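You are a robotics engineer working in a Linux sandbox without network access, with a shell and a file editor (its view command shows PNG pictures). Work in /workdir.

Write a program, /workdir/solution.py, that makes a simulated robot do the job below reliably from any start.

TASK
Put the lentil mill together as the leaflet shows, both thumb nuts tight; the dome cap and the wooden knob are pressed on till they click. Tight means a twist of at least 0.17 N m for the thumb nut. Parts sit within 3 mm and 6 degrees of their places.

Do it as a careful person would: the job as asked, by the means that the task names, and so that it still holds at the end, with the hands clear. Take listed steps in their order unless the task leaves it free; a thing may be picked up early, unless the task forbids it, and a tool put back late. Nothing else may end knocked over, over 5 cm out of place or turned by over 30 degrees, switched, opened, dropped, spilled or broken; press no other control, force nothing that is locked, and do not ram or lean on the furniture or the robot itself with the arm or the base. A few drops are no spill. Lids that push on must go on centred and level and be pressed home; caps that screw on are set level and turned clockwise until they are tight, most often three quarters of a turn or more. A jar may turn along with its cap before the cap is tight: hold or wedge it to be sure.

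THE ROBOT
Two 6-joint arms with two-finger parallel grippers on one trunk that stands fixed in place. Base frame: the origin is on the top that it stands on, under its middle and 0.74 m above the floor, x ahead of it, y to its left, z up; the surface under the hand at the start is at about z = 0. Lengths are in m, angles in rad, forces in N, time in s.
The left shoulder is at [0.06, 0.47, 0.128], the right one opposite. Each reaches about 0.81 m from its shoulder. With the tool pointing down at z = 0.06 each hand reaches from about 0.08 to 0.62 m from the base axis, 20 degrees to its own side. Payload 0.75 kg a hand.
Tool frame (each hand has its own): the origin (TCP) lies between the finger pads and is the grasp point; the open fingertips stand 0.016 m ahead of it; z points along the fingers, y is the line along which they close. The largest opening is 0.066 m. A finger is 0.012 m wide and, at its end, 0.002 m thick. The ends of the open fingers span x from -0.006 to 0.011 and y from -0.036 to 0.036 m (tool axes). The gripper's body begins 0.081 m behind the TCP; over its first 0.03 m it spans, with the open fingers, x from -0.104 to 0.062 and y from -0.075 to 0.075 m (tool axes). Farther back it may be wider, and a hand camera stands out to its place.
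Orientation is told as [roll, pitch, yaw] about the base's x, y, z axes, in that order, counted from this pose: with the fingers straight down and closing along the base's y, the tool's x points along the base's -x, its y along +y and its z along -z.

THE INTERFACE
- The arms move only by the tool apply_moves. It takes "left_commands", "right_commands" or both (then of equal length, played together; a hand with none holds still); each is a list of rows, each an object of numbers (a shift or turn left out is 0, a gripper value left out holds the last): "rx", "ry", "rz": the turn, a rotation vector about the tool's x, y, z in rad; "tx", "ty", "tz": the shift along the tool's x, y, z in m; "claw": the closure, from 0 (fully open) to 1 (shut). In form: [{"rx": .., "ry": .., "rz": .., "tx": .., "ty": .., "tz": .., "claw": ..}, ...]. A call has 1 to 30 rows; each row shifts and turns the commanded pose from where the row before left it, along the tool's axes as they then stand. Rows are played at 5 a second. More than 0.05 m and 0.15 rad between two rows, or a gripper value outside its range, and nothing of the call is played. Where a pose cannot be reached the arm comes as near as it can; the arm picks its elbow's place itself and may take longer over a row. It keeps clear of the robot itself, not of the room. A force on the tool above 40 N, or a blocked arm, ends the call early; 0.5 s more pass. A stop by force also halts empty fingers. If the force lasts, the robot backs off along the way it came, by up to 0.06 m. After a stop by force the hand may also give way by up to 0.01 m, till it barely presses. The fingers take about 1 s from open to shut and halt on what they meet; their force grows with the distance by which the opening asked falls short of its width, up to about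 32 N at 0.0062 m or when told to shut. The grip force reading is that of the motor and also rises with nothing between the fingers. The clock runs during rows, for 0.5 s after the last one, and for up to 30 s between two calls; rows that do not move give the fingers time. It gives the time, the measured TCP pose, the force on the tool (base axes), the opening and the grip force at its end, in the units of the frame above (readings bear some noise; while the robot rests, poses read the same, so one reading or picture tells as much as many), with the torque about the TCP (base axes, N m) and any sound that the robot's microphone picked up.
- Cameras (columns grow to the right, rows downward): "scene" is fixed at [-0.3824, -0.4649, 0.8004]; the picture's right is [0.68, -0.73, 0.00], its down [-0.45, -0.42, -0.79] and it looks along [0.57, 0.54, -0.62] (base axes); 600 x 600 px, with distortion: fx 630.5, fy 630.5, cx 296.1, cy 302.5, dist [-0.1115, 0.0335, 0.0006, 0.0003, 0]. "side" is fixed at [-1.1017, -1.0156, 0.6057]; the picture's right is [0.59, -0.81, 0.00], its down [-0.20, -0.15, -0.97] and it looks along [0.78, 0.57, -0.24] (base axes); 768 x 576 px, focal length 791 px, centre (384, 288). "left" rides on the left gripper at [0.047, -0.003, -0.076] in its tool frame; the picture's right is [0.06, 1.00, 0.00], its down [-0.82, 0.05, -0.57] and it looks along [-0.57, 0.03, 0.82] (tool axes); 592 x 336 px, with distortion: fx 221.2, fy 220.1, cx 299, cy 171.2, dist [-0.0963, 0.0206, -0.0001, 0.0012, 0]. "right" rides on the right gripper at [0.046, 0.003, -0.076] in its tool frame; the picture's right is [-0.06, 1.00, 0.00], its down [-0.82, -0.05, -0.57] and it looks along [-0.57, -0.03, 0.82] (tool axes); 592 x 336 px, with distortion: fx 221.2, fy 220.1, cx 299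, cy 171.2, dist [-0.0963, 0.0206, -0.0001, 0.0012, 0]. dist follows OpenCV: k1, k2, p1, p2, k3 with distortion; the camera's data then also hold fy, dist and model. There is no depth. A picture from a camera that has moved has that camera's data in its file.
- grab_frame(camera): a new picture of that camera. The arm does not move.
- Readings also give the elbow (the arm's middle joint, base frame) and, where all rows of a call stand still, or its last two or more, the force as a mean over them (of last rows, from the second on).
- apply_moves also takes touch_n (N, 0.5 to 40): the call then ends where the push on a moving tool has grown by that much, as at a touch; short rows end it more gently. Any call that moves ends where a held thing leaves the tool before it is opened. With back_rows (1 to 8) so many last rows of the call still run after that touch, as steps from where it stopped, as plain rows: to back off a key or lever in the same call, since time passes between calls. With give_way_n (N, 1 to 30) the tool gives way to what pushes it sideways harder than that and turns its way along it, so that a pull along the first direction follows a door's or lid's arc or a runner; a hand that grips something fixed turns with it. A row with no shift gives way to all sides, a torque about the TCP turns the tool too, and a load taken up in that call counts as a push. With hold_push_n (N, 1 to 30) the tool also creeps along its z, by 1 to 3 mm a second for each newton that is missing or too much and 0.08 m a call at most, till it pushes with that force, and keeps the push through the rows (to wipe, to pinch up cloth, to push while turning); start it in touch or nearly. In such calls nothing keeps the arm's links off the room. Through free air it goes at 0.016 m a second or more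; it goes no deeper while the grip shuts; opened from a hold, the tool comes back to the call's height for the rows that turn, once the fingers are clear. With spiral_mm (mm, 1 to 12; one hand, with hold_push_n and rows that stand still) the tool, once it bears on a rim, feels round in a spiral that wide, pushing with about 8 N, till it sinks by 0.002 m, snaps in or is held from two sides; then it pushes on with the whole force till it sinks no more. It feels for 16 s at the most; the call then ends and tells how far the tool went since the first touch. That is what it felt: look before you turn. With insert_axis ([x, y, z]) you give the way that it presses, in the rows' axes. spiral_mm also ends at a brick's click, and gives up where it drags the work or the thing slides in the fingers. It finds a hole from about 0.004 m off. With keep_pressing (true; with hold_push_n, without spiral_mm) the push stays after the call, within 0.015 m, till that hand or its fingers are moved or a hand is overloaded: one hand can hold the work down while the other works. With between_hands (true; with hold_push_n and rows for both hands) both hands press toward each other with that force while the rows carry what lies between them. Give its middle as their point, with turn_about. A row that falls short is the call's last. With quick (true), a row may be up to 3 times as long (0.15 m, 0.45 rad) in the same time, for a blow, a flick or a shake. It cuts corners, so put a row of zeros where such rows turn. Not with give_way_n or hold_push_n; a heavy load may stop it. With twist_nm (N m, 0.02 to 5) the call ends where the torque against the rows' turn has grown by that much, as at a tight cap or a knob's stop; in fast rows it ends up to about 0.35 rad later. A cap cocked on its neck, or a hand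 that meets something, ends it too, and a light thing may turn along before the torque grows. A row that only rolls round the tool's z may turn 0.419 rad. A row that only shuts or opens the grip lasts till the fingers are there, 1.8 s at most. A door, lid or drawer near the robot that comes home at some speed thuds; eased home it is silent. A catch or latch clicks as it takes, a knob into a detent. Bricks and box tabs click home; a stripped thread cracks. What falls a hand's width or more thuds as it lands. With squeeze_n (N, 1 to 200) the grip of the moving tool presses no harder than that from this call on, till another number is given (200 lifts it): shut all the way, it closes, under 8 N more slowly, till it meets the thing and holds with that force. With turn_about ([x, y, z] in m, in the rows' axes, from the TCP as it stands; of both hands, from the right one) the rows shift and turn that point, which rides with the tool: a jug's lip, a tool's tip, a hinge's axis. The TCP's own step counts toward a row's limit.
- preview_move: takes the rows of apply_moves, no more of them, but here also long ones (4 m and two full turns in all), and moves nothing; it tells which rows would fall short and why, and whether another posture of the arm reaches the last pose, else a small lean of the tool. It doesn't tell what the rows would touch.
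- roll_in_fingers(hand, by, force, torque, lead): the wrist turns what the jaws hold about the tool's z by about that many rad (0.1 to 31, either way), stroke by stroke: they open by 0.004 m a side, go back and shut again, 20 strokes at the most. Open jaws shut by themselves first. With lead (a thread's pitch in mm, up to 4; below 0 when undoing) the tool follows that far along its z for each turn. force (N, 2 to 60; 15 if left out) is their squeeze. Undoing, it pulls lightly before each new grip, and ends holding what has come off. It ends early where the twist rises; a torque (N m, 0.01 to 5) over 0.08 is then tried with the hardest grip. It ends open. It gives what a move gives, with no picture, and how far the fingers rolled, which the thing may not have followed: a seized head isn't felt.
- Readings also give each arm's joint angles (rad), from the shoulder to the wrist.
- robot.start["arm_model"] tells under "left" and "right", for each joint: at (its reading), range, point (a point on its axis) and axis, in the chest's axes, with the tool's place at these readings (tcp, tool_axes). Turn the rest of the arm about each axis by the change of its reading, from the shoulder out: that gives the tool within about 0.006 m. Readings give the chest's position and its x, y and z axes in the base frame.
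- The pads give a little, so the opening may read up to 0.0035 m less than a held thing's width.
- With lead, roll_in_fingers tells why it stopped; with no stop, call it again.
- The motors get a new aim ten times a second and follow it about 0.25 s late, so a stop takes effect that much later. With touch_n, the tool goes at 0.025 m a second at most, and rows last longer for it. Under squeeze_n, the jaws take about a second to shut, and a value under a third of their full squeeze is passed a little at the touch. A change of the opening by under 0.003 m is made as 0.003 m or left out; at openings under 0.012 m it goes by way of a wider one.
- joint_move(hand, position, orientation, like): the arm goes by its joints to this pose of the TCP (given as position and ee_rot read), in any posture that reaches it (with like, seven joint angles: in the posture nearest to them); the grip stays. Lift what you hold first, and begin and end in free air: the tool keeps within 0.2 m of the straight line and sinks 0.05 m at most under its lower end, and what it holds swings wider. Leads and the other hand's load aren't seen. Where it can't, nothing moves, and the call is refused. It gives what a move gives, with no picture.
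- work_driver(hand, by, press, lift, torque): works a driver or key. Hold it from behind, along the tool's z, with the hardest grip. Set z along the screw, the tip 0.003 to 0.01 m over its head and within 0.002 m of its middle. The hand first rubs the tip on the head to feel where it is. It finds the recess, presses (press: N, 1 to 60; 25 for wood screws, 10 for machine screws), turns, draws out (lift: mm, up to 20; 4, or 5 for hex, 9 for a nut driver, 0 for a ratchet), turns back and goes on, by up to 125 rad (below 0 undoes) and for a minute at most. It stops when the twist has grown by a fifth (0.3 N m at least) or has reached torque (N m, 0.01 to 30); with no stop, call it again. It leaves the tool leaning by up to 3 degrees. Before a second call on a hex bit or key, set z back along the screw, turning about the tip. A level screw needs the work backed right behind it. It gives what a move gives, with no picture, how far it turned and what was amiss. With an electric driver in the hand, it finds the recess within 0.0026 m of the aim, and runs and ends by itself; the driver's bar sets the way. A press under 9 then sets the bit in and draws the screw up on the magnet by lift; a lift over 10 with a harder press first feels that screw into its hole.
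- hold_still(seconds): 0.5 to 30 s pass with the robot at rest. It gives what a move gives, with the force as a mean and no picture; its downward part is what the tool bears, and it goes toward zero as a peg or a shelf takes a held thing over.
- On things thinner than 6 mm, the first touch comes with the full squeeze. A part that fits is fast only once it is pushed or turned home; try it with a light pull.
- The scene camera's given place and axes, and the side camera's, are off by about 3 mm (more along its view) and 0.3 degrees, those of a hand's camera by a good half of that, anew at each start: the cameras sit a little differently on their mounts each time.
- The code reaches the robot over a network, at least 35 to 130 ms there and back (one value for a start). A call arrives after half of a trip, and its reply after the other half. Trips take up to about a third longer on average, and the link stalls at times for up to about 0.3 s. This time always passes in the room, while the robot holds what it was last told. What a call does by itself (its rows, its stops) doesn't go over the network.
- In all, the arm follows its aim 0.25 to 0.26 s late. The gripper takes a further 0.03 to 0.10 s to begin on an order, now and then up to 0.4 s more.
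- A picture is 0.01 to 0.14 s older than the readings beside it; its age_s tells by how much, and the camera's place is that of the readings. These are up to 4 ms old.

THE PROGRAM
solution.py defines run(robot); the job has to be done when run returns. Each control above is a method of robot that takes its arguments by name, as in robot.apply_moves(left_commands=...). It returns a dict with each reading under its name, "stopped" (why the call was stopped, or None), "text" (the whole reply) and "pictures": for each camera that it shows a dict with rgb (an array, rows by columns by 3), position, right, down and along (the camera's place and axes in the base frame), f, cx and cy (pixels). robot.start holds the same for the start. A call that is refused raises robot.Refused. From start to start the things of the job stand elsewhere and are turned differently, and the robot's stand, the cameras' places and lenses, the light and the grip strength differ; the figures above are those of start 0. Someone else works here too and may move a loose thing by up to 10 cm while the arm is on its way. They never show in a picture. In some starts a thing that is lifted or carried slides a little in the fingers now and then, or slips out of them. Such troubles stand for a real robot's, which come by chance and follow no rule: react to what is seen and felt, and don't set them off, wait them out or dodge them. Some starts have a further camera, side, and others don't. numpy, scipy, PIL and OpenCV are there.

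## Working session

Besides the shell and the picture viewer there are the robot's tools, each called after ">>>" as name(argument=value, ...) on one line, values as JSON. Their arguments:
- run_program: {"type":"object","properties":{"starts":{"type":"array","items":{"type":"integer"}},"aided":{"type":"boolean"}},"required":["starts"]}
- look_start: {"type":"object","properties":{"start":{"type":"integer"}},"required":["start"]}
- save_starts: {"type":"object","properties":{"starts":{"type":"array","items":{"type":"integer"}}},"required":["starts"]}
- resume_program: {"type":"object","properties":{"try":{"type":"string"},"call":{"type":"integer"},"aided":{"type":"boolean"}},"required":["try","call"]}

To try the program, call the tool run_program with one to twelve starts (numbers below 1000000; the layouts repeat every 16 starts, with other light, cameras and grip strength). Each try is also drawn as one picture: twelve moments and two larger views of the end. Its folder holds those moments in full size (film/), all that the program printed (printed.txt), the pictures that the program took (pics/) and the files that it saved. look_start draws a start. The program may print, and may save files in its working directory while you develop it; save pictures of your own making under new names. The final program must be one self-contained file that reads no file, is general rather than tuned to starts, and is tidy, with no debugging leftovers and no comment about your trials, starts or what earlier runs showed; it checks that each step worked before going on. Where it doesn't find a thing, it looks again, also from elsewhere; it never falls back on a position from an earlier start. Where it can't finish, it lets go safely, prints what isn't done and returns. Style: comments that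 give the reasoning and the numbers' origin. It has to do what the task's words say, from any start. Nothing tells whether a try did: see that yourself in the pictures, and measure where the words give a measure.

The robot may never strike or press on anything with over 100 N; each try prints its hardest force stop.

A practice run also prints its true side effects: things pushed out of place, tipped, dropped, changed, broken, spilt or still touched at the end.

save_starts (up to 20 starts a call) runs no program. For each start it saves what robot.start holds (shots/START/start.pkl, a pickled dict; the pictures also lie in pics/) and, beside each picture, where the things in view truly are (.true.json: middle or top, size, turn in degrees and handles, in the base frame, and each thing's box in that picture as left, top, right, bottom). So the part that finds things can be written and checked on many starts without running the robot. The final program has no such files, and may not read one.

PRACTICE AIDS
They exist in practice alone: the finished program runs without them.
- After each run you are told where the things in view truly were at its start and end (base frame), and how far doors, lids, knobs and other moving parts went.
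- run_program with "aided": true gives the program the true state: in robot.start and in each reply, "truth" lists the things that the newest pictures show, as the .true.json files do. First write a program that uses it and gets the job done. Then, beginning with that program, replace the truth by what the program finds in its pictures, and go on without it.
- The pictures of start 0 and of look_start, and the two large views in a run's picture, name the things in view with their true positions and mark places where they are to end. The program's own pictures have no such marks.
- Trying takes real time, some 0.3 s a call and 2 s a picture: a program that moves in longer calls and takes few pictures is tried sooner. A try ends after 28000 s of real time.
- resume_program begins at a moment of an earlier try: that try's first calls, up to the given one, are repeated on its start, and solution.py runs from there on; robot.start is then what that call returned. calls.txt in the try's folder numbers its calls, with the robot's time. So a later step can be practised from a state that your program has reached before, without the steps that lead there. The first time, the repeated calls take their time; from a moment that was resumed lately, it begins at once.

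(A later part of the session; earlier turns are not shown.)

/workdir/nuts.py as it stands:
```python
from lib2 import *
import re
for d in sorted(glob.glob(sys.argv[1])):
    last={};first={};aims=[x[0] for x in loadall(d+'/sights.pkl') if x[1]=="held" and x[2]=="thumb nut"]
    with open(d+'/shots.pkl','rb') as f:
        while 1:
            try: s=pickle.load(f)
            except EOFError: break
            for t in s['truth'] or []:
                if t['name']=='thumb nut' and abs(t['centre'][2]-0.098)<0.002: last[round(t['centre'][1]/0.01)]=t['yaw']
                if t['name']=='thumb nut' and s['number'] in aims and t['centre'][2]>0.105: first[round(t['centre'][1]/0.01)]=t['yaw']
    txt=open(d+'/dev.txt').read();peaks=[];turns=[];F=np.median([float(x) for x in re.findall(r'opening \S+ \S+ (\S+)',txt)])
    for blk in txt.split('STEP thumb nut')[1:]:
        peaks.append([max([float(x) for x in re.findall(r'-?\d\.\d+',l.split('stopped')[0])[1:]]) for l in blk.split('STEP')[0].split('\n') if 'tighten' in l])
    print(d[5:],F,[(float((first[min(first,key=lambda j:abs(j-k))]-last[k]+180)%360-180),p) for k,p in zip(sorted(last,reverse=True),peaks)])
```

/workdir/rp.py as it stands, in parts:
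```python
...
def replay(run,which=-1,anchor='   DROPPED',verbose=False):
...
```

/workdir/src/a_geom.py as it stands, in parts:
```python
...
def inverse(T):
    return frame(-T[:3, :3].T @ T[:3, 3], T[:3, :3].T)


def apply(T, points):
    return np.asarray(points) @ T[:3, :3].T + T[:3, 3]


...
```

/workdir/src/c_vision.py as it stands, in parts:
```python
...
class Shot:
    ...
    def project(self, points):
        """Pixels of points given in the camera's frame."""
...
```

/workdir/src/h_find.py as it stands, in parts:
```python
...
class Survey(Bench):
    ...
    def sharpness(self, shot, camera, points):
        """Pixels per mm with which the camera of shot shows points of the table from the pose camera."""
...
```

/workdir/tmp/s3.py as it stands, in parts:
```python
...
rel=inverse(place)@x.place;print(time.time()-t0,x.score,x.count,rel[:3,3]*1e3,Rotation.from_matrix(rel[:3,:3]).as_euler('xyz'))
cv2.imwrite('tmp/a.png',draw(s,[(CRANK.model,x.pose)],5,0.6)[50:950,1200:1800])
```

>>> run_program(starts=[165,166,167,168,169,170,171,172,173,174,175,176], aided=true)

```text
start 165: the program ran to its end; ended at 1150 s after 621 calls; force stops 0; side effects: none; picture: runs/041_start165/film.png
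truly, at the start (base frame, m): flour drawer middle [0.187, 0.189, 0.019], turned -106.0 degrees; spindle middle [0.404, -0.115, 0.059], turned -63.0 degrees; cone burr middle [0.438, 0.117, 0.01], turned 85.0 degrees; ring burr middle [0.097, 0.025, 0.01], turned -84.0 degrees; hopper middle [0.339, 0.375, 0.018], turned -124.0 degrees; spacer collar middle [0.249, -0.02, 0.005], turned 177.0 degrees; mill crank middle [0.293, -0.204, 0.013], turned 92.0 degrees; thumb nut middle [0.288, 0.225, 0.008], turned 163.0 degrees; thumb nut middle [0.195, -0.012, 0.008], turned -151.0 degrees; dome cap middle [0.527, -0.212, 0.007], turned 142.0 degrees; wooden knob middle [0.357, -0.213, 0.015], turned -6.0 degrees; spindle block middle [0.404, -0.115, 0.009], turned -63.0 degrees; mill leaflet middle [0.62, 0.122, 0.133], turned -89.0 degrees; red tape gun middle [0.364, -0.365, 0.029], turned 0.0 degrees
truly, at the end (base frame, m): flour drawer middle [0.326, 0.07, 0.027], turned -91.0 degrees; spindle middle [0.345, 0.07, 0.098], turned -90.0 degrees; cone burr middle [0.345, 0.07, 0.076], turned 0.0 degrees; ring burr middle [0.345, 0.07, 0.076], turned 90.0 degrees; hopper middle [0.345, 0.07, 0.104], turned -90.0 degrees; spacer collar middle [0.345, 0.07, 0.128], turned 118.0 degrees; mill crank middle [0.345, 0.038, 0.143], turned -90.0 degrees; thumb nut middle [0.345, 0.14, 0.098], turned 76.0 degrees; thumb nut middle [0.345, 0.0, 0.098], turned -43.0 degrees; dome cap middle [0.345, 0.069, 0.151], turned 8.0 degrees; wooden knob middle [0.345, 0.004, 0.155], turned 13.0 degrees; wheat box middle [0.382, -0.491, 0.02], turned -92.0 degrees; red tape gun middle [0.364, -0.365, 0.029], turned 0.0 degrees; mung bean box middle [0.308, -0.491, 0.02], turned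 -88.0 degrees; cress seed box middle [0.456, -0.491, 0.02], turned -94.0 degrees; brown carton left wall middle [0.35, -0.645, 0.011], turned to 2.0 degrees (shut 90.0, open 0.0)
truly, parts that move: brown carton left top flap turns from 90 (shut) to 0 (open) degrees: 0 at the start, 0 to 0 on the way, 0 at the end; brown carton left wall turns from 90 (shut) to 0 (open) degrees: 2 at the start, 2 to 2 on the way, 2 at the end; brown carton left bottom flap turns from 90 (shut) to 0 (open) degrees: 0 at the start, 0 to 0 on the way, 0 at the end
The mill is put together.

start 166: the program ran to its end; ended at 1172 s after 613 calls; force stops 0; side effects: none; picture: runs/041_start166/film.png
truly, at the start (base frame, m): flour drawer middle [0.188, 0.213, 0.019], turned 44.0 degrees; spindle middle [0.446, -0.087, 0.059], turned -110.0 degrees; cone burr middle [0.29, -0.204, 0.01], turned 121.0 degrees; ring burr middle [0.213, -0.078, 0.01], turned -31.0 degrees; hopper middle [0.457, 0.378, 0.018], turned -100.0 degrees; spacer collar middle [0.235, -0.195, 0.005], turned 108.0 degrees; mill crank middle [0.435, -0.242, 0.013], turned -90.0 degrees; thumb nut middle [0.191, 0.327, 0.008], turned 25.0 degrees; thumb nut middle [0.205, 0.008, 0.008], turned 106.0 degrees; dome cap middle [0.215, -0.152, 0.007], turned 60.0 degrees; wooden knob middle [0.451, 0.031, 0.015], turned 7.0 degrees; spindle block middle [0.446, -0.087, 0.009], turned -110.0 degrees; mill leaflet middle [0.616, 0.02, 0.133], turned -89.0 degrees; red tape gun middle [0.364, -0.365, 0.029], turned 0.0 degrees
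truly, at the end (base frame, m): flour drawer middle [0.326, 0.069, 0.027], turned -90.0 degrees; spindle middle [0.345, 0.07, 0.098], turned -89.0 degrees; cone burr middle [0.344, 0.07, 0.076], turned -179.0 degrees; ring burr middle [0.345, 0.07, 0.076], turned 90.0 degrees; hopper middle [0.344, 0.07, 0.104], turned -90.0 degrees; spacer collar middle [0.345, 0.07, 0.128], turned -52.0 degrees; mill crank middle [0.345, 0.037, 0.143], turned -90.0 degrees; thumb nut middle [0.345, 0.0, 0.098], turned -43.0 degrees; thumb nut middle [0.345, 0.14, 0.098], turned 17.0 degrees; dome cap middle [0.344, 0.069, 0.151], turned 90.0 degrees; wooden knob middle [0.345, 0.004, 0.155], turned -71.0 degrees; wheat box middle [0.382, -0.491, 0.02], turned -92.0 degrees; red tape gun middle [0.364, -0.365, 0.029], turned 0.0 degrees; mung bean box middle [0.308, -0.491, 0.02], turned -88.0 degrees; cress seed box middle [0.456, -0.491, 0.02], turned -94.0 degrees; red pepper tin middle [0.232, -0.491, 0.02], turned -90.0 degrees
Mishap with the thumb nut: the thumb nut is not where it was
The mill is put together.

start 167: the program ran to its end; ended at 1220 s after 666 calls; force stops 0; side effects: none; picture: runs/041_start167/film.png
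truly, at the start (base frame, m): flour drawer middle [0.208, 0.161, 0.019], turned -161.0 degrees; spindle middle [0.389, -0.097, 0.059], turned -123.0 degrees; cone burr middle [0.439, 0.088, 0.01], turned -171.0 degrees; ring burr middle [0.205, 0.034, 0.01], turned -83.0 degrees; hopper middle [0.342, 0.331, 0.018], turned -4.0 degrees; spacer collar middle [0.264, -0.253, 0.005], turned -138.0 degrees; mill crank middle [0.382, -0.239, 0.013], turned -29.0 degrees; thumb nut middle [0.324, 0.438, 0.008], turned -154.0 degrees; thumb nut middle [0.396, 0.225, 0.008], turned -39.0 degrees; dome cap middle [0.295, -0.113, 0.007], turned -172.0 degrees; wooden knob middle [0.052, -0.12, 0.015], turned -25.0 degrees; spindle block middle [0.389, -0.097, 0.009], turned -123.0 degrees; mill leaflet middle [0.604, 0.087, 0.133], turned -84.0 degrees; red tape gun middle [0.364, -0.365, 0.029], turned 0.0 degrees
truly, at the end (base frame, m): flour drawer middle [0.326, 0.07, 0.027], turned -90.0 degrees; spindle middle [0.346, 0.07, 0.098], turned 179.0 degrees; cone burr middle [0.346, 0.07, 0.076], turned 90.0 degrees; ring burr middle [0.345, 0.07, 0.076], turned 90.0 degrees; hopper middle [0.346, 0.069, 0.104], turned 90.0 degrees; spacer collar middle [0.346, 0.069, 0.128], turned 34.0 degrees; mill crank middle [0.346, 0.037, 0.143], turned -91.0 degrees; thumb nut middle [0.345, 0.14, 0.098], turned 116.0 degrees; thumb nut middle [0.345, 0.0, 0.098], turned -110.0 degrees; dome cap middle [0.346, 0.069, 0.152], turned -175.0 degrees; wooden knob middle [0.345, 0.004, 0.155], turned -86.0 degrees; wheat box middle [0.382, -0.491, 0.02], turned -92.0 degrees; mung bean box middle [0.308, -0.491, 0.02], turned -88.0 degrees; red tape gun middle [0.364, -0.365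, 0.029], turned 0.0 degrees; cress seed box middle [0.456, -0.491, 0.02], turned -94.0 degrees; red pepper tin middle [0.232, -0.491, 0.02], turned -90.0 degrees
The mill is put together.

start 168: the program ran to its end; ended at 1082 s after 627 calls; force stops 0; side effects: none; picture: runs/041_start168/film.png
truly, at the start (base frame, m): flour drawer middle [0.158, 0.227, 0.019], turned -49.0 degrees; spindle middle [0.307, -0.009, 0.059], turned -108.0 degrees; cone burr middle [0.454, 0.055, 0.01], turned -156.0 degrees; ring burr middle [0.449, 0.17, 0.01], turned 155.0 degrees; hopper middle [0.231, 0.397, 0.018], turned -133.0 degrees; spacer collar middle [0.412, -0.138, 0.005], turned -126.0 degrees; mill crank middle [0.207, -0.014, 0.013], turned -5.0 degrees; thumb nut middle [0.37, 0.372, 0.008], turned -115.0 degrees; thumb nut middle [0.478, 0.26, 0.008], turned -65.0 degrees; dome cap middle [0.206, -0.118, 0.007], turned -128.0 degrees; wooden knob middle [0.181, 0.122, 0.015], turned -169.0 degrees; mung bean box middle [0.308, -0.391, 0.02], turned -88.0 degrees; red pepper tin middle [0.232, -0.391, 0.02], turned -90.0 degrees; brown carton left bottom flap middle [0.258, -0.545, 0.011], turned to 0.0 degrees (shut 90.0, open 0.0); wheat box middle [0.382, -0.391, 0.02], turned -92.0 degrees; brown carton left wall middle [0.35, -0.545, 0.011], turned to 2.0 degrees (shut 90.0, open 0.0)
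truly, at the end (base frame, m): flour drawer middle [0.326, 0.171, 0.027], turned -90.0 degrees; spindle middle [0.345, 0.17, 0.098], turned -90.0 degrees; cone burr middle [0.344, 0.17, 0.076], turned 179.0 degrees; ring burr middle [0.345, 0.17, 0.076], turned 90.0 degrees; hopper middle [0.344, 0.169, 0.104], turned -90.0 degrees; spacer collar middle [0.345, 0.169, 0.127], turned -28.0 degrees; mill crank middle [0.344, 0.138, 0.143], turned -90.0 degrees; thumb nut middle [0.345, 0.1, 0.098], turned 158.0 degrees; thumb nut middle [0.345, 0.24, 0.098], turned -150.0 degrees; dome cap middle [0.344, 0.17, 0.151], turned -171.0 degrees; wooden knob middle [0.344, 0.105, 0.155], turned 147.0 degrees; wheat box middle [0.382, -0.391, 0.02], turned -92.0 degrees; mung bean box middle [0.308, -0.391, 0.02], turned -88.0 degrees; cress seed box middle [0.456, -0.391, 0.02], turned -94.0 degrees; brown carton left wall middle [0.35, -0.545, 0.011], turned to 2.0 degrees (shut 90.0, open 0.0); brown carton left top flap middle [0.442, -0.545, 0.011], turned to 0.0 degrees (shut 90.0, open 0.0)
truly, parts that move: brown carton left bottom flap turns from 90 (shut) to 0 (open) degrees: 0 at the start, 0 to 0 on the way, 0 at the end; brown carton left wall turns from 90 (shut) to 0 (open) degrees: 2 at the start, 2 to 2 on the way, 2 at the end; brown carton left top flap turns from 90 (shut) to 0 (open) degrees: 0 at the start, 0 to 0 on the way, 0 at the end
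Mishap with the hopper: stopped in row 5 (left hand): the held thing left the tool
The mill is put together.

start 169: the program ran to its end; ended at 2009 s after 1024 calls; force stops 0; side effects: none; picture: runs/041_start169/film.png
truly, at the start (base frame, m): flour drawer middle [0.202, 0.224, 0.019], turned 104.0 degrees; spindle middle [0.404, -0.074, 0.059], turned -89.0 degrees; cone burr middle [0.23, 0.103, 0.01], turned 110.0 degrees; ring burr middle [0.304, -0.121, 0.01], turned 14.0 degrees; hopper middle [0.302, 0.425, 0.018], turned 176.0 degrees; spacer collar middle [0.401, -0.219, 0.005], turned -65.0 degrees; mill crank middle [0.403, -0.141, 0.013], turned -23.0 degrees; thumb nut middle [0.379, 0.242, 0.008], turned 34.0 degrees; thumb nut middle [0.207, 0.021, 0.008], turned 124.0 degrees; dome cap middle [0.233, -0.243, 0.007], turned 128.0 degrees; wooden knob middle [0.221, -0.062, 0.015], turned 76.0 degrees; mung bean box middle [0.308, -0.491, 0.02], turned -88.0 degrees; red pepper tin middle [0.232, -0.491, 0.02], turned -90.0 degrees; wheat box middle [0.382, -0.491, 0.02], turned -92.0 degrees; red tape gun middle [0.364, -0.365, 0.029], turned 0.0 degrees; cress seed box middle [0.456, -0.491, 0.02], turned -94.0 degrees
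truly, at the end (base frame, m): flour drawer middle [0.326, 0.07, 0.027], turned -90.0 degrees; spindle middle [0.346, 0.07, 0.098], turned 90.0 degrees; cone burr middle [0.346, 0.07, 0.076], turned 94.0 degrees; ring burr middle [0.346, 0.07, 0.076], turned 90.0 degrees; hopper middle [0.346, 0.07, 0.104], turned -90.0 degrees; spacer collar middle [0.346, 0.069, 0.128], turned 164.0 degrees; mill crank middle [0.347, 0.037, 0.143], turned -90.0 degrees; thumb nut middle [0.345, 0.14, 0.098], turned -51.0 degrees; thumb nut middle [0.345, 0.0, 0.098], turned -110.0 degrees; dome cap middle [0.346, 0.069, 0.152], turned -67.0 degrees; wooden knob middle [0.347, 0.004, 0.155], turned -180.0 degrees; wheat box middle [0.382, -0.491, 0.02], turned -92.0 degrees; red tape gun middle [0.364, -0.365, 0.029], turned 0.0 degrees; mung bean box middle [0.308, -0.491, 0.02], turned -88.0 degrees; cress seed box middle [0.456, -0.491, 0.02], turned -94.0 degrees; red pepper tin middle [0.232, -0.491, 0.02], turned -90.0 degrees
Mishap with the flour drawer: stopped in row 12 (left hand): the held thing left the tool
Mishap with the spindle: the spindle is not made out in the fingers
Mishap with the thumb nut: stopped in row 7 (left hand): the held thing left the tool
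Mishap with the mill crank: the mill crank is not seen to be all the way down
Mishap with the mill crank: the mill crank does not go on
Mishap with the mill crank: stopped in row 5 (left hand): the held thing left the tool
The mill is put together.

start 170: the program ran to its end; ended at 1003 s after 459 calls; force stops 0; side effects: none; picture: runs/041_start170/film.png
truly, at the start (base frame, m): flour drawer middle [0.168, 0.179, 0.019], turned -7.0 degrees; spindle middle [0.386, -0.072, 0.059], turned -89.0 degrees; cone burr middle [0.389, -0.145, 0.01], turned -136.0 degrees; ring burr middle [0.132, -0.056, 0.01], turned 162.0 degrees; hopper middle [0.327, 0.391, 0.018], turned -39.0 degrees; spacer collar middle [0.376, 0.25, 0.005], turned -157.0 degrees; mill crank middle [0.189, -0.161, 0.013], turned 137.0 degrees; thumb nut middle [0.272, -0.114, 0.008], turned -144.0 degrees; thumb nut middle [0.261, 0.036, 0.008], turned 21.0 degrees; dome cap middle [0.219, 0.045, 0.007], turned 161.0 degrees; wooden knob middle [0.27, -0.025, 0.015], turned 165.0 degrees; spindle block middle [0.386, -0.072, 0.009], turned -89.0 degrees; red tape gun middle [0.364, -0.365, 0.029], turned 0.0 degrees; mill leaflet middle [0.616, 0.153, 0.133], turned -90.0 degrees
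truly, at the end (base frame, m): flour drawer middle [0.207, 0.078, 0.029], turned -150.0 degrees; spindle middle [0.386, -0.072, 0.059], turned -89.0 degrees; cone burr middle [0.389, -0.145, 0.01], turned -136.0 degrees; ring burr middle [0.132, -0.056, 0.01], turned 162.0 degrees; hopper middle [0.327, 0.391, 0.018], turned -39.0 degrees; spacer collar middle [0.376, 0.25, 0.005], turned -157.0 degrees; mill crank middle [0.189, -0.161, 0.013], turned 137.0 degrees; thumb nut middle [0.272, -0.114, 0.008], turned -144.0 degrees; thumb nut middle [0.246, -0.061, 0.008], turned -71.0 degrees; dome cap middle [0.207, -0.021, 0.007], turned -170.0 degrees; wooden knob middle [0.248, 0.029, 0.012], turned 163.0 degrees; wheat box middle [0.382, -0.491, 0.02], turned -92.0 degrees; mung bean box middle [0.308, -0.491, 0.02], turned -88.0 degrees; red tape gun middle [0.364, -0.365, 0.029], turned 0.0 degrees; cress seed box middle [0.456, -0.491, 0.02], turned -94.0 degrees; red pepper tin middle [0.232, -0.491, 0.02], turned -90.0 degrees
truly, parts that move: brown carton left wall turns from 90 (shut) to 0 (open) degrees: 2 at the start, 2 to 2 on the way, 2 at the end; brown carton left bottom flap turns from 90 (shut) to 0 (open) degrees: 0 at the start, 0 to 0 on the way, 0 at the end; brown carton left top flap turns from 90 (shut) to 0 (open) degrees: 0 at the start, 0 to 0 on the way, 0 at the end; brown carton front bottom flap turns from 90 (shut) to 0 (open) degrees: 0 at the start, 0 to 0 on the way, 0 at the end
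Mishap with the flour drawer: the flour drawer is not where it was
Mishap with the flour drawer: the flour drawer is not to be found
Mishap with the flour drawer: the flour drawer is not to be found
Mishap with the flour drawer: the flour drawer is not to be found
Giving up: too many mishaps with the flour drawer
Not fitted: flour drawer, spindle, cone burr, ring burr, hopper, thumb nut, thumb nut, spacer collar, mill crank, dome cap, wooden knob

start 171: the program ran to its end; ended at 1512 s after 752 calls; force stops 0; side effects: none; picture: runs/041_start171/film.png
truly, at the start (base frame, m): flour drawer middle [0.411, 0.22, 0.019], turned -30.0 degrees; spindle middle [0.349, -0.132, 0.059], turned -79.0 degrees; cone burr middle [0.199, -0.013, 0.01], turned -105.0 degrees; ring burr middle [0.167, -0.123, 0.01], turned 51.0 degrees; hopper middle [0.401, 0.391, 0.018], turned 121.0 degrees; spacer collar middle [0.251, 0.03, 0.005], turned 78.0 degrees; mill crank middle [0.276, -0.261, 0.013], turned 7.0 degrees; thumb nut middle [0.269, -0.086, 0.008], turned -122.0 degrees; thumb nut middle [0.227, 0.151, 0.008], turned 166.0 degrees; dome cap middle [0.396, -0.242, 0.007], turned 4.0 degrees; wooden knob middle [0.419, -0.172, 0.015], turned 151.0 degrees; spindle block middle [0.349, -0.132, 0.009], turned -79.0 degrees; mill leaflet middle [0.585, 0.06, 0.133], turned -92.0 degrees; red tape gun middle [0.364, -0.365, 0.029], turned 0.0 degrees
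truly, at the end (base frame, m): flour drawer middle [0.326, 0.07, 0.027], turned -90.0 degrees; spindle middle [0.345, 0.07, 0.098], turned -91.0 degrees; cone burr middle [0.345, 0.07, 0.076], turned 0.0 degrees; ring burr middle [0.344, 0.07, 0.076], turned 90.0 degrees; hopper middle [0.345, 0.069, 0.104], turned 90.0 degrees; spacer collar middle [0.345, 0.069, 0.127], turned -170.0 degrees; mill crank middle [0.345, 0.038, 0.143], turned -91.0 degrees; thumb nut middle [0.345, 0.0, 0.098], turned -115.0 degrees; thumb nut middle [0.345, 0.14, 0.098], turned 78.0 degrees; dome cap middle [0.346, 0.069, 0.151], turned -80.0 degrees; wooden knob middle [0.345, 0.004, 0.155], turned -153.0 degrees; wheat box middle [0.382, -0.491, 0.02], turned -92.0 degrees; red tape gun middle [0.364, -0.365, 0.029], turned 0.0 degrees; mung bean box middle [0.308, -0.491, 0.02], turned -88.0 degrees; cress seed box middle [0.456, -0.491, 0.02], turned -94.0 degrees; red pepper tin middle [0.232, -0.491, 0.02], turned -90.0 degrees
Mishap with the mill crank: the mill crank is not where it was
Mishap with the dome cap: the cap does not click
Mishap with the dome cap: the cap does not click
The mill is put together.

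start 172: the program ran to its end; ended at 1379 s after 740 calls; force stops 0; side effects: none; picture: runs/041_start172/film.png
truly, at the start (base frame, m): flour drawer middle [0.154, 0.159, 0.019], turned -102.0 degrees; spindle middle [0.367, -0.077, 0.059], turned -89.0 degrees; cone burr middle [0.462, -0.251, 0.01], turned -24.0 degrees; ring burr middle [0.352, -0.155, 0.01], turned 4.0 degrees; hopper middle [0.237, 0.38, 0.018], turned 124.0 degrees; spacer collar middle [0.45, -0.159, 0.005], turned 113.0 degrees; mill crank middle [0.262, -0.094, 0.013], turned -52.0 degrees; thumb nut middle [0.235, 0.02, 0.008], turned -88.0 degrees; thumb nut middle [0.471, 0.38, 0.008], turned 80.0 degrees; dome cap middle [0.095, 0.003, 0.007], turned -28.0 degrees; wooden knob middle [0.082, -0.143, 0.015], turned 160.0 degrees; spindle block middle [0.367, -0.077, 0.009], turned -89.0 degrees; mill leaflet middle [0.594, 0.085, 0.133], turned -94.0 degrees; red tape gun middle [0.364, -0.365, 0.029], turned 0.0 degrees
truly, at the end (base frame, m): flour drawer middle [0.326, 0.07, 0.027], turned -91.0 degrees; spindle middle [0.345, 0.07, 0.098], turned -90.0 degrees; cone burr middle [0.345, 0.07, 0.076], turned -90.0 degrees; ring burr middle [0.345, 0.07, 0.076], turned -90.0 degrees; hopper middle [0.345, 0.07, 0.104], turned 90.0 degrees; spacer collar middle [0.345, 0.07, 0.127], turned -50.0 degrees; mill crank middle [0.346, 0.038, 0.143], turned -90.0 degrees; thumb nut middle [0.345, 0.14, 0.098], turned -6.0 degrees; thumb nut middle [0.345, 0.0, 0.098], turned -48.0 degrees; dome cap middle [0.346, 0.07, 0.151], turned 47.0 degrees; wooden knob middle [0.346, 0.005, 0.155], turned 94.0 degrees; wheat box middle [0.382, -0.491, 0.02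], turned -92.0 degrees; red tape gun middle [0.364, -0.365, 0.029], turned 0.0 degrees; mung bean box middle [0.308, -0.491, 0.02], turned -88.0 degrees; cress seed box middle [0.456, -0.491, 0.02], turned -94.0 degrees; brown carton left wall middle [0.35, -0.645, 0.011], turned to 2.0 degrees (shut 90.0, open 0.0)
truly, parts that move: brown carton left bottom flap turns from 90 (shut) to 0 (open) degrees: 0 at the start, 0 to 0 on the way, 0 at the end; brown carton front bottom flap turns from 90 (shut) to 0 (open) degrees: 0 at the start, 0 to 0 on the way, 0 at the end; brown carton left wall turns from 90 (shut) to 0 (open) degrees: 2 at the start, 2 to 2 on the way, 2 at the end; brown carton left top flap turns from 90 (shut) to 0 (open) degrees: 0 at the start, 0 to 0 on the way, 0 at the end
Mishap with the flour drawer: the flour drawer is not where it was
The mill is put together.

start 173: the program ran to its end; ended at 1249 s after 695 calls; force stops 0; side effects: none; picture: runs/041_start173/film.png
truly, at the start (base frame, m): flour drawer middle [0.207, 0.171, 0.019], turned -62.0 degrees; spindle middle [0.463, -0.079, 0.059], turned -57.0 degrees; cone burr middle [0.416, -0.168, 0.01], turned -68.0 degrees; ring burr middle [0.234, 0.005, 0.01], turned 119.0 degrees; hopper middle [0.265, 0.299, 0.018], turned 9.0 degrees; spacer collar middle [0.155, -0.102, 0.005], turned -14.0 degrees; mill crank middle [0.337, -0.099, 0.013], turned 123.0 degrees; thumb nut middle [0.461, 0.373, 0.008], turned -56.0 degrees; thumb nut middle [0.49, 0.043, 0.008], turned 156.0 degrees; dome cap middle [0.265, -0.093, 0.007], turned -36.0 degrees; wooden knob middle [0.468, -0.154, 0.015], turned 17.0 degrees; spindle block middle [0.463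, -0.079, 0.009], turned -57.0 degrees; mill leaflet middle [0.625, 0.099, 0.133], turned -88.0 degrees; red tape gun middle [0.364, -0.365, 0.029], turned 0.0 degrees
truly, at the end (base frame, m): flour drawer middle [0.326, 0.07, 0.027], turned -90.0 degrees; spindle middle [0.345, 0.07, 0.098], turned -89.0 degrees; cone burr middle [0.344, 0.07, 0.076], turned -89.0 degrees; ring burr middle [0.345, 0.07, 0.076], turned -90.0 degrees; hopper middle [0.345, 0.07, 0.104], turned 90.0 degrees; spacer collar middle [0.345, 0.07, 0.127], turned 120.0 degrees; mill crank middle [0.345, 0.038, 0.143], turned -89.0 degrees; thumb nut middle [0.345, 0.14, 0.098], turned -143.0 degrees; thumb nut middle [0.345, 0.0, 0.098], turned 32.0 degrees; dome cap middle [0.344, 0.07, 0.151], turned -7.0 degrees; wooden knob middle [0.346, 0.005, 0.155], turned 96.0 degrees; wheat box middle [0.382, -0.491, 0.02], turned -92.0 degrees; red tape gun middle [0.364, -0.365, 0.029], turned 0.0 degrees; mung bean box middle [0.308, -0.491, 0.02], turned -88.0 degrees; cress seed box middle [0.456, -0.491, 0.02], turned -94.0 degrees; red pepper tin middle [0.232, -0.491, 0.02], turned -90.0 degrees
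truly, parts that move: brown carton left wall turns from 90 (shut) to 0 (open) degrees: 2 at the start, 2 to 2 on the way, 2 at the end
Mishap with the thumb nut: the thumb nut is not where it was
Mishap with the thumb nut: stopped in row 5 (left hand): the arm was blocked (hand on something outside)
The mill is put together.

start 174: the program ran to its end; ended at 2203 s after 992 calls; force stops 0; side effects: none; picture: runs/041_start174/film.png
truly, at the start (base frame, m): flour drawer middle [0.203, 0.27, 0.019], turned -90.0 degrees; spindle middle [0.463, -0.051, 0.059], turned -117.0 degrees; cone burr middle [0.223, -0.061, 0.01], turned 110.0 degrees; ring burr middle [0.2, 0.075, 0.01], turned -94.0 degrees; hopper middle [0.235, 0.433, 0.018], turned 85.0 degrees; spacer collar middle [0.228, 0.169, 0.005], turned 51.0 degrees; mill crank middle [0.526, -0.17, 0.013], turned -148.0 degrees; thumb nut middle [0.331, 0.279, 0.008], turned 68.0 degrees; thumb nut middle [0.416, 0.387, 0.008], turned 79.0 degrees; dome cap middle [0.196, -0.162, 0.007], turned -5.0 degrees; wooden knob middle [0.272, -0.214, 0.015], turned -91.0 degrees; spindle block middle [0.463, -0.051, 0.009], turned -117.0 degrees; red tape gun middle [0.364, -0.315, 0.029], turned 0.0 degrees; mill leaflet middle [0.621, 0.153, 0.133], turned -87.0 degrees
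truly, at the end (base frame, m): flour drawer middle [0.326, 0.119, 0.027], turned -90.0 degrees; spindle middle [0.345, 0.12, 0.098], turned -91.0 degrees; cone burr middle [0.345, 0.119, 0.076], turned 89.0 degrees; ring burr middle [0.344, 0.12, 0.076], turned -90.0 degrees; hopper middle [0.345, 0.12, 0.104], turned 90.0 degrees; spacer collar middle [0.345, 0.12, 0.127], turned -7.0 degrees; mill crank middle [0.432, -0.087, 0.009], turned -91.0 degrees; thumb nut middle [0.345, 0.19, 0.098], turned -61.0 degrees; thumb nut middle [0.345, 0.05, 0.098], turned -3.0 degrees; dome cap middle [0.196, -0.162, 0.007], turned -5.0 degrees; wooden knob middle [0.272, -0.214, 0.015], turned -91.0 degrees; wheat box middle [0.382, -0.441, 0.02], turned -92.0 degrees; mung bean box middle [0.308, -0.441, 0.02], turned -88.0 degrees; cress seed box middle [0.456, -0.441, 0.02], turned -94.0 degrees; red tape gun middle [0.364, -0.315, 0.029], turned 0.0 degrees; brown carton left wall middle [0.35, -0.595, 0.011], turned to 2.0 degrees (shut 90.0, open 0.0)
truly, parts that move: brown carton left wall turns from 90 (shut) to 0 (open) degrees: 2 at the start, 2 to 2 on the way, 2 at the end; brown carton left bottom flap turns from 90 (shut) to 0 (open) degrees: 0 at the start, 0 to 0 on the way, 0 at the end
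Mishap with the flour drawer: the mill crank is not to be found
Mishap with the flour drawer: stopped in row 7 (left hand): the held thing left the tool
Mishap with the mill crank: the mill crank is not where it was
Mishap with the mill crank: stopped in row 9 (right hand): the held thing left the tool
Mishap with the mill crank: the mill crank is not to be found
Mishap with the mill crank: the mill crank is not to be found
Mishap with the mill crank: the mill crank is not to be found
Giving up: too many mishaps with the mill crank
Not fitted: mill crank, dome cap, wooden knob

start 175: the program ran to its end; ended at 1481 s after 761 calls; force stops 0; side effects: none; picture: runs/041_start175/film.png
truly, at the start (base frame, m): flour drawer middle [0.21, 0.224, 0.019], turned 2.0 degrees; spindle middle [0.395, -0.07, 0.059], turned -86.0 degrees; cone burr middle [0.375, 0.238, 0.01], turned 65.0 degrees; ring burr middle [0.089, -0.069, 0.01], turned 1.0 degrees; hopper middle [0.273, 0.387, 0.018], turned -97.0 degrees; spacer collar middle [0.167, 0.073, 0.005], turned 146.0 degrees; mill crank middle [0.376, -0.219, 0.013], turned -143.0 degrees; thumb nut middle [0.44, 0.353, 0.008], turned -31.0 degrees; thumb nut middle [0.17, 0.135, 0.008], turned -49.0 degrees; dome cap middle [0.542, -0.194, 0.007], turned 44.0 degrees; wooden knob middle [0.309, -0.148, 0.015], turned -154.0 degrees; spindle block middle [0.395, -0.07, 0.009], turned -86.0 degrees; mill leaflet middle [0.595, 0.098, 0.133], turned -87.0 degrees; red tape gun middle [0.364, -0.365, 0.029], turned 0.0 degrees
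truly, at the end (base frame, m): flour drawer middle [0.326, 0.07, 0.027], turned -90.0 degrees; spindle middle [0.345, 0.069, 0.098], turned -91.0 degrees; cone burr middle [0.345, 0.07, 0.076], turned 89.0 degrees; ring burr middle [0.346, 0.07, 0.076], turned 90.0 degrees; hopper middle [0.345, 0.069, 0.104], turned 90.0 degrees; spacer collar middle [0.345, 0.069, 0.127], turned 90.0 degrees; mill crank middle [0.345, 0.037, 0.143], turned -91.0 degrees; thumb nut middle [0.345, 0.14, 0.098], turned -112.0 degrees; thumb nut middle [0.345, 0.0, 0.098], turned -104.0 degrees; dome cap middle [0.345, 0.068, 0.152], turned -81.0 degrees; wooden knob middle [0.344, 0.003, 0.154], turned -65.0 degrees; wheat box middle [0.382, -0.491, 0.02], turned -92.0 degrees; red tape gun middle [0.364, -0.365, 0.029], turned 0.0 degrees; mung bean box middle [0.308, -0.491, 0.02], turned -88.0 degrees; cress seed box middle [0.456, -0.491, 0.02], turned -94.0 degrees; red pepper tin middle [0.232, -0.491, 0.02], turned -90.0 degrees
Mishap with the hopper: the hopper is not where it was
Mishap with the mill crank: stopped in row 5 (right hand): the held thing left the tool
Mishap with the dome cap: the cap does not click
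The mill is put together.

start 176: the program ran to its end; ended at 1257 s after 678 calls; force stops 0; side effects: none; picture: runs/041_start176/film.png
truly, at the start (base frame, m): flour drawer middle [0.232, 0.301, 0.019], turned 39.0 degrees; spindle middle [0.405, -0.025, 0.059], turned -88.0 degrees; cone burr middle [0.136, -0.068, 0.01], turned 87.0 degrees; ring burr middle [0.275, -0.045, 0.01], turned 70.0 degrees; hopper middle [0.475, 0.406, 0.018], turned -176.0 degrees; spacer collar middle [0.122, -0.147, 0.005], turned 171.0 degrees; mill crank middle [0.164, 0.097, 0.013], turned 18.0 degrees; thumb nut middle [0.208, 0.186, 0.008], turned -146.0 degrees; thumb nut middle [0.363, 0.484, 0.008], turned 163.0 degrees; dome cap middle [0.396, -0.205, 0.007], turned -145.0 degrees; wooden knob middle [0.357, -0.094, 0.015], turned -97.0 degrees; mung bean box middle [0.308, -0.441, 0.02], turned -88.0 degrees; red pepper tin middle [0.232, -0.441, 0.02], turned -90.0 degrees; wheat box middle [0.382, -0.441, 0.02], turned -92.0 degrees; brown carton left bottom flap middle [0.258, -0.595, 0.011], turned to 0.0 degrees (shut 90.0, open 0.0); brown carton left wall middle [0.35, -0.595, 0.011], turned to 2.0 degrees (shut 90.0, open 0.0)
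truly, at the end (base frame, m): flour drawer middle [0.326, 0.119, 0.027], turned -90.0 degrees; spindle middle [0.345, 0.119, 0.098], turned -89.0 degrees; cone burr middle [0.345, 0.12, 0.076], turned 1.0 degrees; ring burr middle [0.346, 0.12, 0.076], turned 90.0 degrees; hopper middle [0.346, 0.12, 0.104], turned -90.0 degrees; spacer collar middle [0.346, 0.119, 0.128], turned 171.0 degrees; mill crank middle [0.345, 0.087, 0.143], turned -90.0 degrees; thumb nut middle [0.345, 0.19, 0.098], turned 150.0 degrees; thumb nut middle [0.345, 0.05, 0.098], turned 77.0 degrees; dome cap middle [0.345, 0.118, 0.152], turned 35.0 degrees; wooden knob middle [0.346, 0.053, 0.154], turned 94.0 degrees; wheat box middle [0.382, -0.441, 0.02], turned -92.0 degrees; mung bean box middle [0.308, -0.441, 0.02], turned -88.0 degrees; cress seed box middle [0.456, -0.441, 0.02], turned -94.0 degrees; red tape gun middle [0.364, -0.315, 0.029], turned 0.0 degrees; red pepper tin middle [0.232, -0.441, 0.02], turned -90.0 degrees
truly, parts that move: brown carton left bottom flap turns from 90 (shut) to 0 (open) degrees: 0 at the start, 0 to 0 on the way, 0 at the end; brown carton left wall turns from 90 (shut) to 0 (open) degrees: 2 at the start, 2 to 2 on the way, 2 at the end
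Mishap with the thumb nut: stopped in row 6 (left hand): the held thing left the tool
The mill is put together.
```

```bash
cd /workdir && cp old/final_033.py solution.py; grep -v "tour \|CHECK\|settle" runs/041_start170/dev.txt | sed -n '/^found/,$p' | cut -c1-200 | awk '{k=$0; sub(/search [0-9]+/,"",k); if (k!=p) print; p=k}' | head -50; python3 nuts.py 'runs/041*' | tail -14
```

```text
found 25 ring(126,-55)0.76/1.0 hopper(313,395)0.62/0.4 spindle(379,-69)0.55/1.0 crank(208,-182)0.54/0.5 drawer(156,147)0.45/1.2 nut(268,-113)0.71/0.8 cone(384,-140)0.69/1.1 collar(367,255)0.65/0.7 kno
ROUND flour drawer loose 2 192.3
  shift thumb nut left [ 0.  0. 15.] 0.024 0.042 0.358 [240. -60.]
   #27 loose 0.64 146 [252.8  38.5   2. ] 0  T[261, 36, 8] 21 0
   arrive [ 0.2 -0.   1. ] [ 1.2  0.1 -4.8]
   opening 21.9 23.7 33.0
   #28 held 0.62 86 [252.9  39.4   1.5] 0 [-0.   0.3  0.5  0.4 -0.  -0.3] T[261, 37, 8] 19 0
   #29 held 0.64 86 [241.5 -57.9  29. ] -89 [-0.2 -0.1  0.2 -0.4 -0.4  0. ] T[248, -60, 35] -70 0
   set down [-1.  -0.9 -1.8 -1.7  1.3 -1. ]
ROUND flour drawer loose 3 222.9
  shift dome cap right [0. 0. 6.] 0.017 0.035 0.464 [200. -20.]
   #30 loose 0.65 104 [212.1  47.2  -0.8] 0  T[219, 45, 7] 161 0
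   #31 loose 0.68 105 [212.3  47.1  -0.5] 0  T[219, 45, 7] 161 0
   arrive [-0.2 -0.3 -0.4] [-3.9  1.8  1.8]
   opening 15.6 17.0 33.3
   #32 held 0.65 55 [211.4  48.7  -0.5] 0 [ 1.   1.7 -0.5  0.3  0.4  0.5] T[218, 46, 7] 160 0
   #33 held 0.59 60 [198.6 -18.1  18.3] 30 [ 0.2  0.3  0.2 -0.  -0.9 -0. ] T[205, -20, 25] -170 1
   set down [ 0.1  0.8 -0.2  6.4 -2.5  3.6]
ROUND flour drawer loose 4 251.4
  shift flour drawer left [19.  0. 20.] 0.056 0.066 1.627 [183.5 108.5]
   #34 loose 0.58 373 [155.3 147.1   0.3] 83  T[168, 179, 19] -7 0
   arrive [ 0.2 -1.7  2.4] [-5.9 -1.3 -1.1]
   arrive [ 0.3  0.1 -0. ] [ 1.3 -0.4  0.8]
   opening 54.9 56.2 32.9
   SLID 0.355 1
   #35 held 0.48 339 [154.9 147.    0.3] 83 [ 1.6  0.4  0.  -3.6  2.   2.4] T[168, 179, 19] -7 0
   #36 held 0.56 339 [180.8 109.2  27.3] -60 [ 0.2 -0.  -0.4  0.2  4.3 -3.3] T[206, 79, 45] -150 0
   set down [ 0.2  0.9 -6.1  3.9  1.2 -2.1]
ROUND flour drawer loose 5 282.5
  plan flour drawer 0.557 [array([ -5.7, -59.9]), array([-5.7,  0.3])]
   #37 loose 0.27 353 [232.1  27.4   6.1] 120  T[207, 78, 29] -150 16
TROUBLE the flour drawer is not where it was ['advance:2903', 'fetch:2808', 'take:2218']
ROUND flour drawer missing 6 284.9
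   search 0 ['flour drawer'] []
   search 2 ['flour drawer'] [('wooden knob', 45, 66, 100)]
   search 4 ['flour drawer'] [('dome cap', 49, 91, 100), ('wooden knob', 33, 95, 100)]
   search 5 ['flour drawer', 'wooden knob'] [('dome cap', 48, 103, 100)]
   search 6 ['flour drawer', 'wooden knob'] [('dome cap', 49, 133, 100)]
   search 10 ['flour drawer', 'wooden knob'] []
TROUBLE the flour drawer is not to be found ['advance:2895', 'search:1943']
ROUND flour drawer missing 21 498.1
   search 0 ['flour drawer', 'wooden knob'] []
   search 1 ['flour drawer'] [('wooden knob', 53, 41, 4)]
   search 2 ['flour drawer'] [('wooden knob', 52, 71, 4)]
   search 3 ['flour drawer'] [('dome cap', 49, 122, 100), ('wooden knob', 42, 117, 8)]
   search 4 ['flour drawer'] [('wooden knob', 42, 117, 8)]
   search 5 ['flour drawer'] [('wooden knob', 46, 167, 9)]
   search 8 ['flour drawer'] [('wooden knob', 46, 195, 9)]
   search 16 ['flour drawer'] [('wooden knob', 45, 226, 9)]
   search 23 ['flour drawer'] [('wooden knob', 41, 268, 9)]
041_start165 32.849999999999994 [(27.0, [0.35]), (28.0, [0.39])]
041_start166 31.85 [(29.0, [0.36]), (30.0, [0.42])]
041_start167 25.9 [(26.0, [0.32, 0.35]), (26.0, [0.35])]
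041_start168 33.0 [(28.0, [0.31]), (28.0, [0.36])]
041_start169 23.9 [(24.0, [0.27, 0.27]), (25.0, [0.29])]
041_start170 33.0 []
041_start171 21.0 [(25.0, [0.32]), (22.0, [0.24, 0.29])]
041_start172 23.9 [(25.0, [0.32]), (24.0, [0.21, 0.18, 0.18, 0.16, 0.23])]
041_start173 33.1 [(28.0, [0.28, 0.36]), (28.0, [0.33])]
041_start174 28.1 [(23.0, [0.31]), (23.0, [0.18, 0.29])]
041_start175 20.8 [(21.0, [0.18, 0.21, 0.23]), (23.0, [0.32, 0.19, 0.23])]
041_start176 32.9 [(26.0, [0.38]), (25.0, [0.33])]
```

```bash
cd /workdir && grep -v "tour \|CHECK\|settle" runs/041_start174/dev.txt | grep -i "crank\|^found\|DROPPED\|TROUBLE" | cut -c1-220 | awk '{k=$0; sub(/search [0-9]+/,"",k); if (k!=p) print; p=k}' | head -50
```

```text
   search 15 ['hopper', 'thumb nut', 'mill crank', 'dome cap', 'wooden knob'] [('flour drawer', 62, 7, 100), ('cone burr', 76, 27, 100), ('spacer collar', 70, 23, 100)]
   search 16 ['hopper', 'mill crank', 'wooden knob'] [('flour drawer', 62, 7, 100), ('cone burr', 76, 27, 100), ('spacer collar', 70, 23, 100), ('dome cap', 43, 22, 100)]
   search 17 ['mill crank', 'dome cap', 'wooden knob'] [('hopper', 71, 8, 100), ('cone burr', 76, 27, 100)]
   search 18 ['mill crank'] [('hopper', 71, 8, 100)]
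   search 20 ['mill crank'] []
   search 33 [] [('mill crank', 44, 100, 99)]
   search 34 ['mill crank'] []
TROUBLE the mill crank is not to be found ['advance:2895', 'search:1943']
   search 0 ['mill crank'] []
   search 1 [] [('mill crank', 46, 41, -98)]
   search 2 ['mill crank'] []
   search 6 [] [('mill crank', 41, 240, 99)]
found 7 drawer(174,269)0.70/0.4 ring(203,74)0.70/0.4 hopper(240,432)0.70/0.4 spindle(465,-53)0.63/1.2 crank(554,-155)0.45/3.2 cone(225,-62)0.70/0.4 nut(335,278)0.70/0.4 nut(422,385)0.70/0.4 collar(232,168)0.70/0.4 cap(19
TROUBLE stopped in row 7 (left hand): the held thing left the tool; the commanded pose is now the measured one ['advance:2890', 'slide_in:2402', 'travel:1453', 'swing:1107', 'play:1074']
   DROPPED flour drawer [198.9 120.1  31.8]
found 4 spindle(465,-53)0.70/0.4 hopper(240,432)0.70/0.4 crank(554,-155)0.70/0.4 ring(221,21)0.68/1.2 drawer(194,125)0.63/1.9 nut(335,278)0.70/0.4 nut(422,385)0.70/0.4 collar(300,-38)0.70/0.4 cap(198,-163)0.70/0.4 knob(2
STEP mill crank loose 1 1150.7
ROUND mill crank loose 2 1157.5
  shift mill crank right [25.  0.  8.] 0.011 0.029 0.652 [184.4  67. ]
TROUBLE the mill crank is not where it was ['advance:2903', 'fetch:2804', 'shift:2758', 'take:2218']
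ROUND mill crank missing 3 1167.6
   search 0 ['mill crank'] []
   search 1 [] [('mill crank', 53, 45, 100)]
   search 2 ['mill crank'] []
   search 12 [] [('mill crank', 39, 252, -98)]
found 13 crank(555,-156)0.46/3.2 knob(274,-216)0.65/0.7 cap(198,-163)0.62/0.8
ROUND mill crank loose 4 1279.6
ROUND mill crank loose 5 1297.5
  shift mill crank right [25.  0.  8.] 0.011 0.029 0.652 [184.4  67. ]
TROUBLE stopped in row 9 (right hand): the held thing left the tool; the commanded pose is now the measured one ['advance:2903', 'fetch:2804', 'shift:2759', 'set_down:2244', 'travel:1453', 'swing:1107', 'play:1074']
ROUND mill crank held 6 1319.7
   DROPPED mill crank [349.7 -24.4 140.1]
   search 0 ['mill crank'] []
   search 12 [] [('mill crank', 34, 12, -5)]
   search 13 ['mill crank'] []
   search 15 [] [('mill crank', 32, 45, -10)]
   search 16 [] [('mill crank', 32, 18, -6)]
   search 17 ['mill crank'] []
   search 21 [] [('mill crank', 36, 17, -5)]
   search 21 ['mill crank'] []
TROUBLE the mill crank is not to be found ['advance:2895', 'search:1943']
ROUND mill crank missing 21 1604.2
   search 0 ['mill crank'] []
   search 1 [] [('mill crank', 40, 32, -12)]
   search 2 ['mill crank'] []
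   search 11 [] [('mill crank', 34, 67, -98)]
   search 12 ['mill crank'] []
   search 13 [] [('mill crank', 37, 43, -7)]
   search 14 ['mill crank'] []
TROUBLE the mill crank is not to be found ['advance:2895', 'search:1943']
```

```bash
cd /workdir && export PYTHONPATH=/workdir:$PYTHONPATH OPENBLAS_NUM_THREADS=1 && grep -n "loose 0\.[0-9]* .*T\[52" runs/041_start174/dev.txt | cut -c1-120; cat > tmp/d6.py <<'EOF'
from rp import *
job,part,S,LL=replay('041_start174',-1,verbose=True)
T=[t for s in S for t in s.truth if t['name']=='mill crank'];print(T[0]['centre'],T[0]['tilt'],T[0]['yaw'])
c=np.array(T[0]['centre']);ims=[]
for s in sorted(S,key=lambda s:-job.sharpness(s,s.pose,c[None])[0])[:6]:
    u,v=s.project(apply(inverse(s.pose),c[None]))[0].astype(int);print(s.number,job.sharpness(s,s.pose,c[None]),u,v)
    im=np.pad(s.rgb[:,:,::-1],((80,80),(80,80),(0,0)))[v:v+160,u:u+160];ims.append(cv2.resize(im,None,fx=2.5,fy=2.5,interpolation=cv2.INTER_CUBIC))
cv2.imwrite('tmp/a.png',np.vstack([np.hstack(ims[:3]),np.hstack(ims[3:6])]))
EOF
timeout 400 python3 tmp/d6.py 2>&1 | cut -c1-400
```

```text
406:   #109 loose 0.34 231 [ 554.1 -155.3    0.7] -148  T[526, -170, 13] -148 0
442:   #125 loose 0.39 240 [ 553.9 -155.1    0.3] -148  T[526, -170, 13] -148 0
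041_start174 mill crank False 30 123 s [(np.float64(0.31), np.float64(2.1), 168, 6), (np.float64(0.31), np.float64(0.2), 93, 759), (np.float64(0.3), np.float64(0.2), 93, 753), (np.float64(0.28), np.float64(2.2), 172, 7), (np.float64(0.27), np.float64(2.1), 0, 8), (np.float64(0.26), np.float64(2.2), 0, 8), (np.float64(0.26), np.float64(2.1), 89, 15)]
[0.432, -0.087, 0.009] 114 -91.0
154 [0.997] 273 19
140 [0.912] 310 115
131 [0.899] 246 101
129 [0.852] 296 138
130 [0.752] 262 171
127 [0.751] 441 75
```

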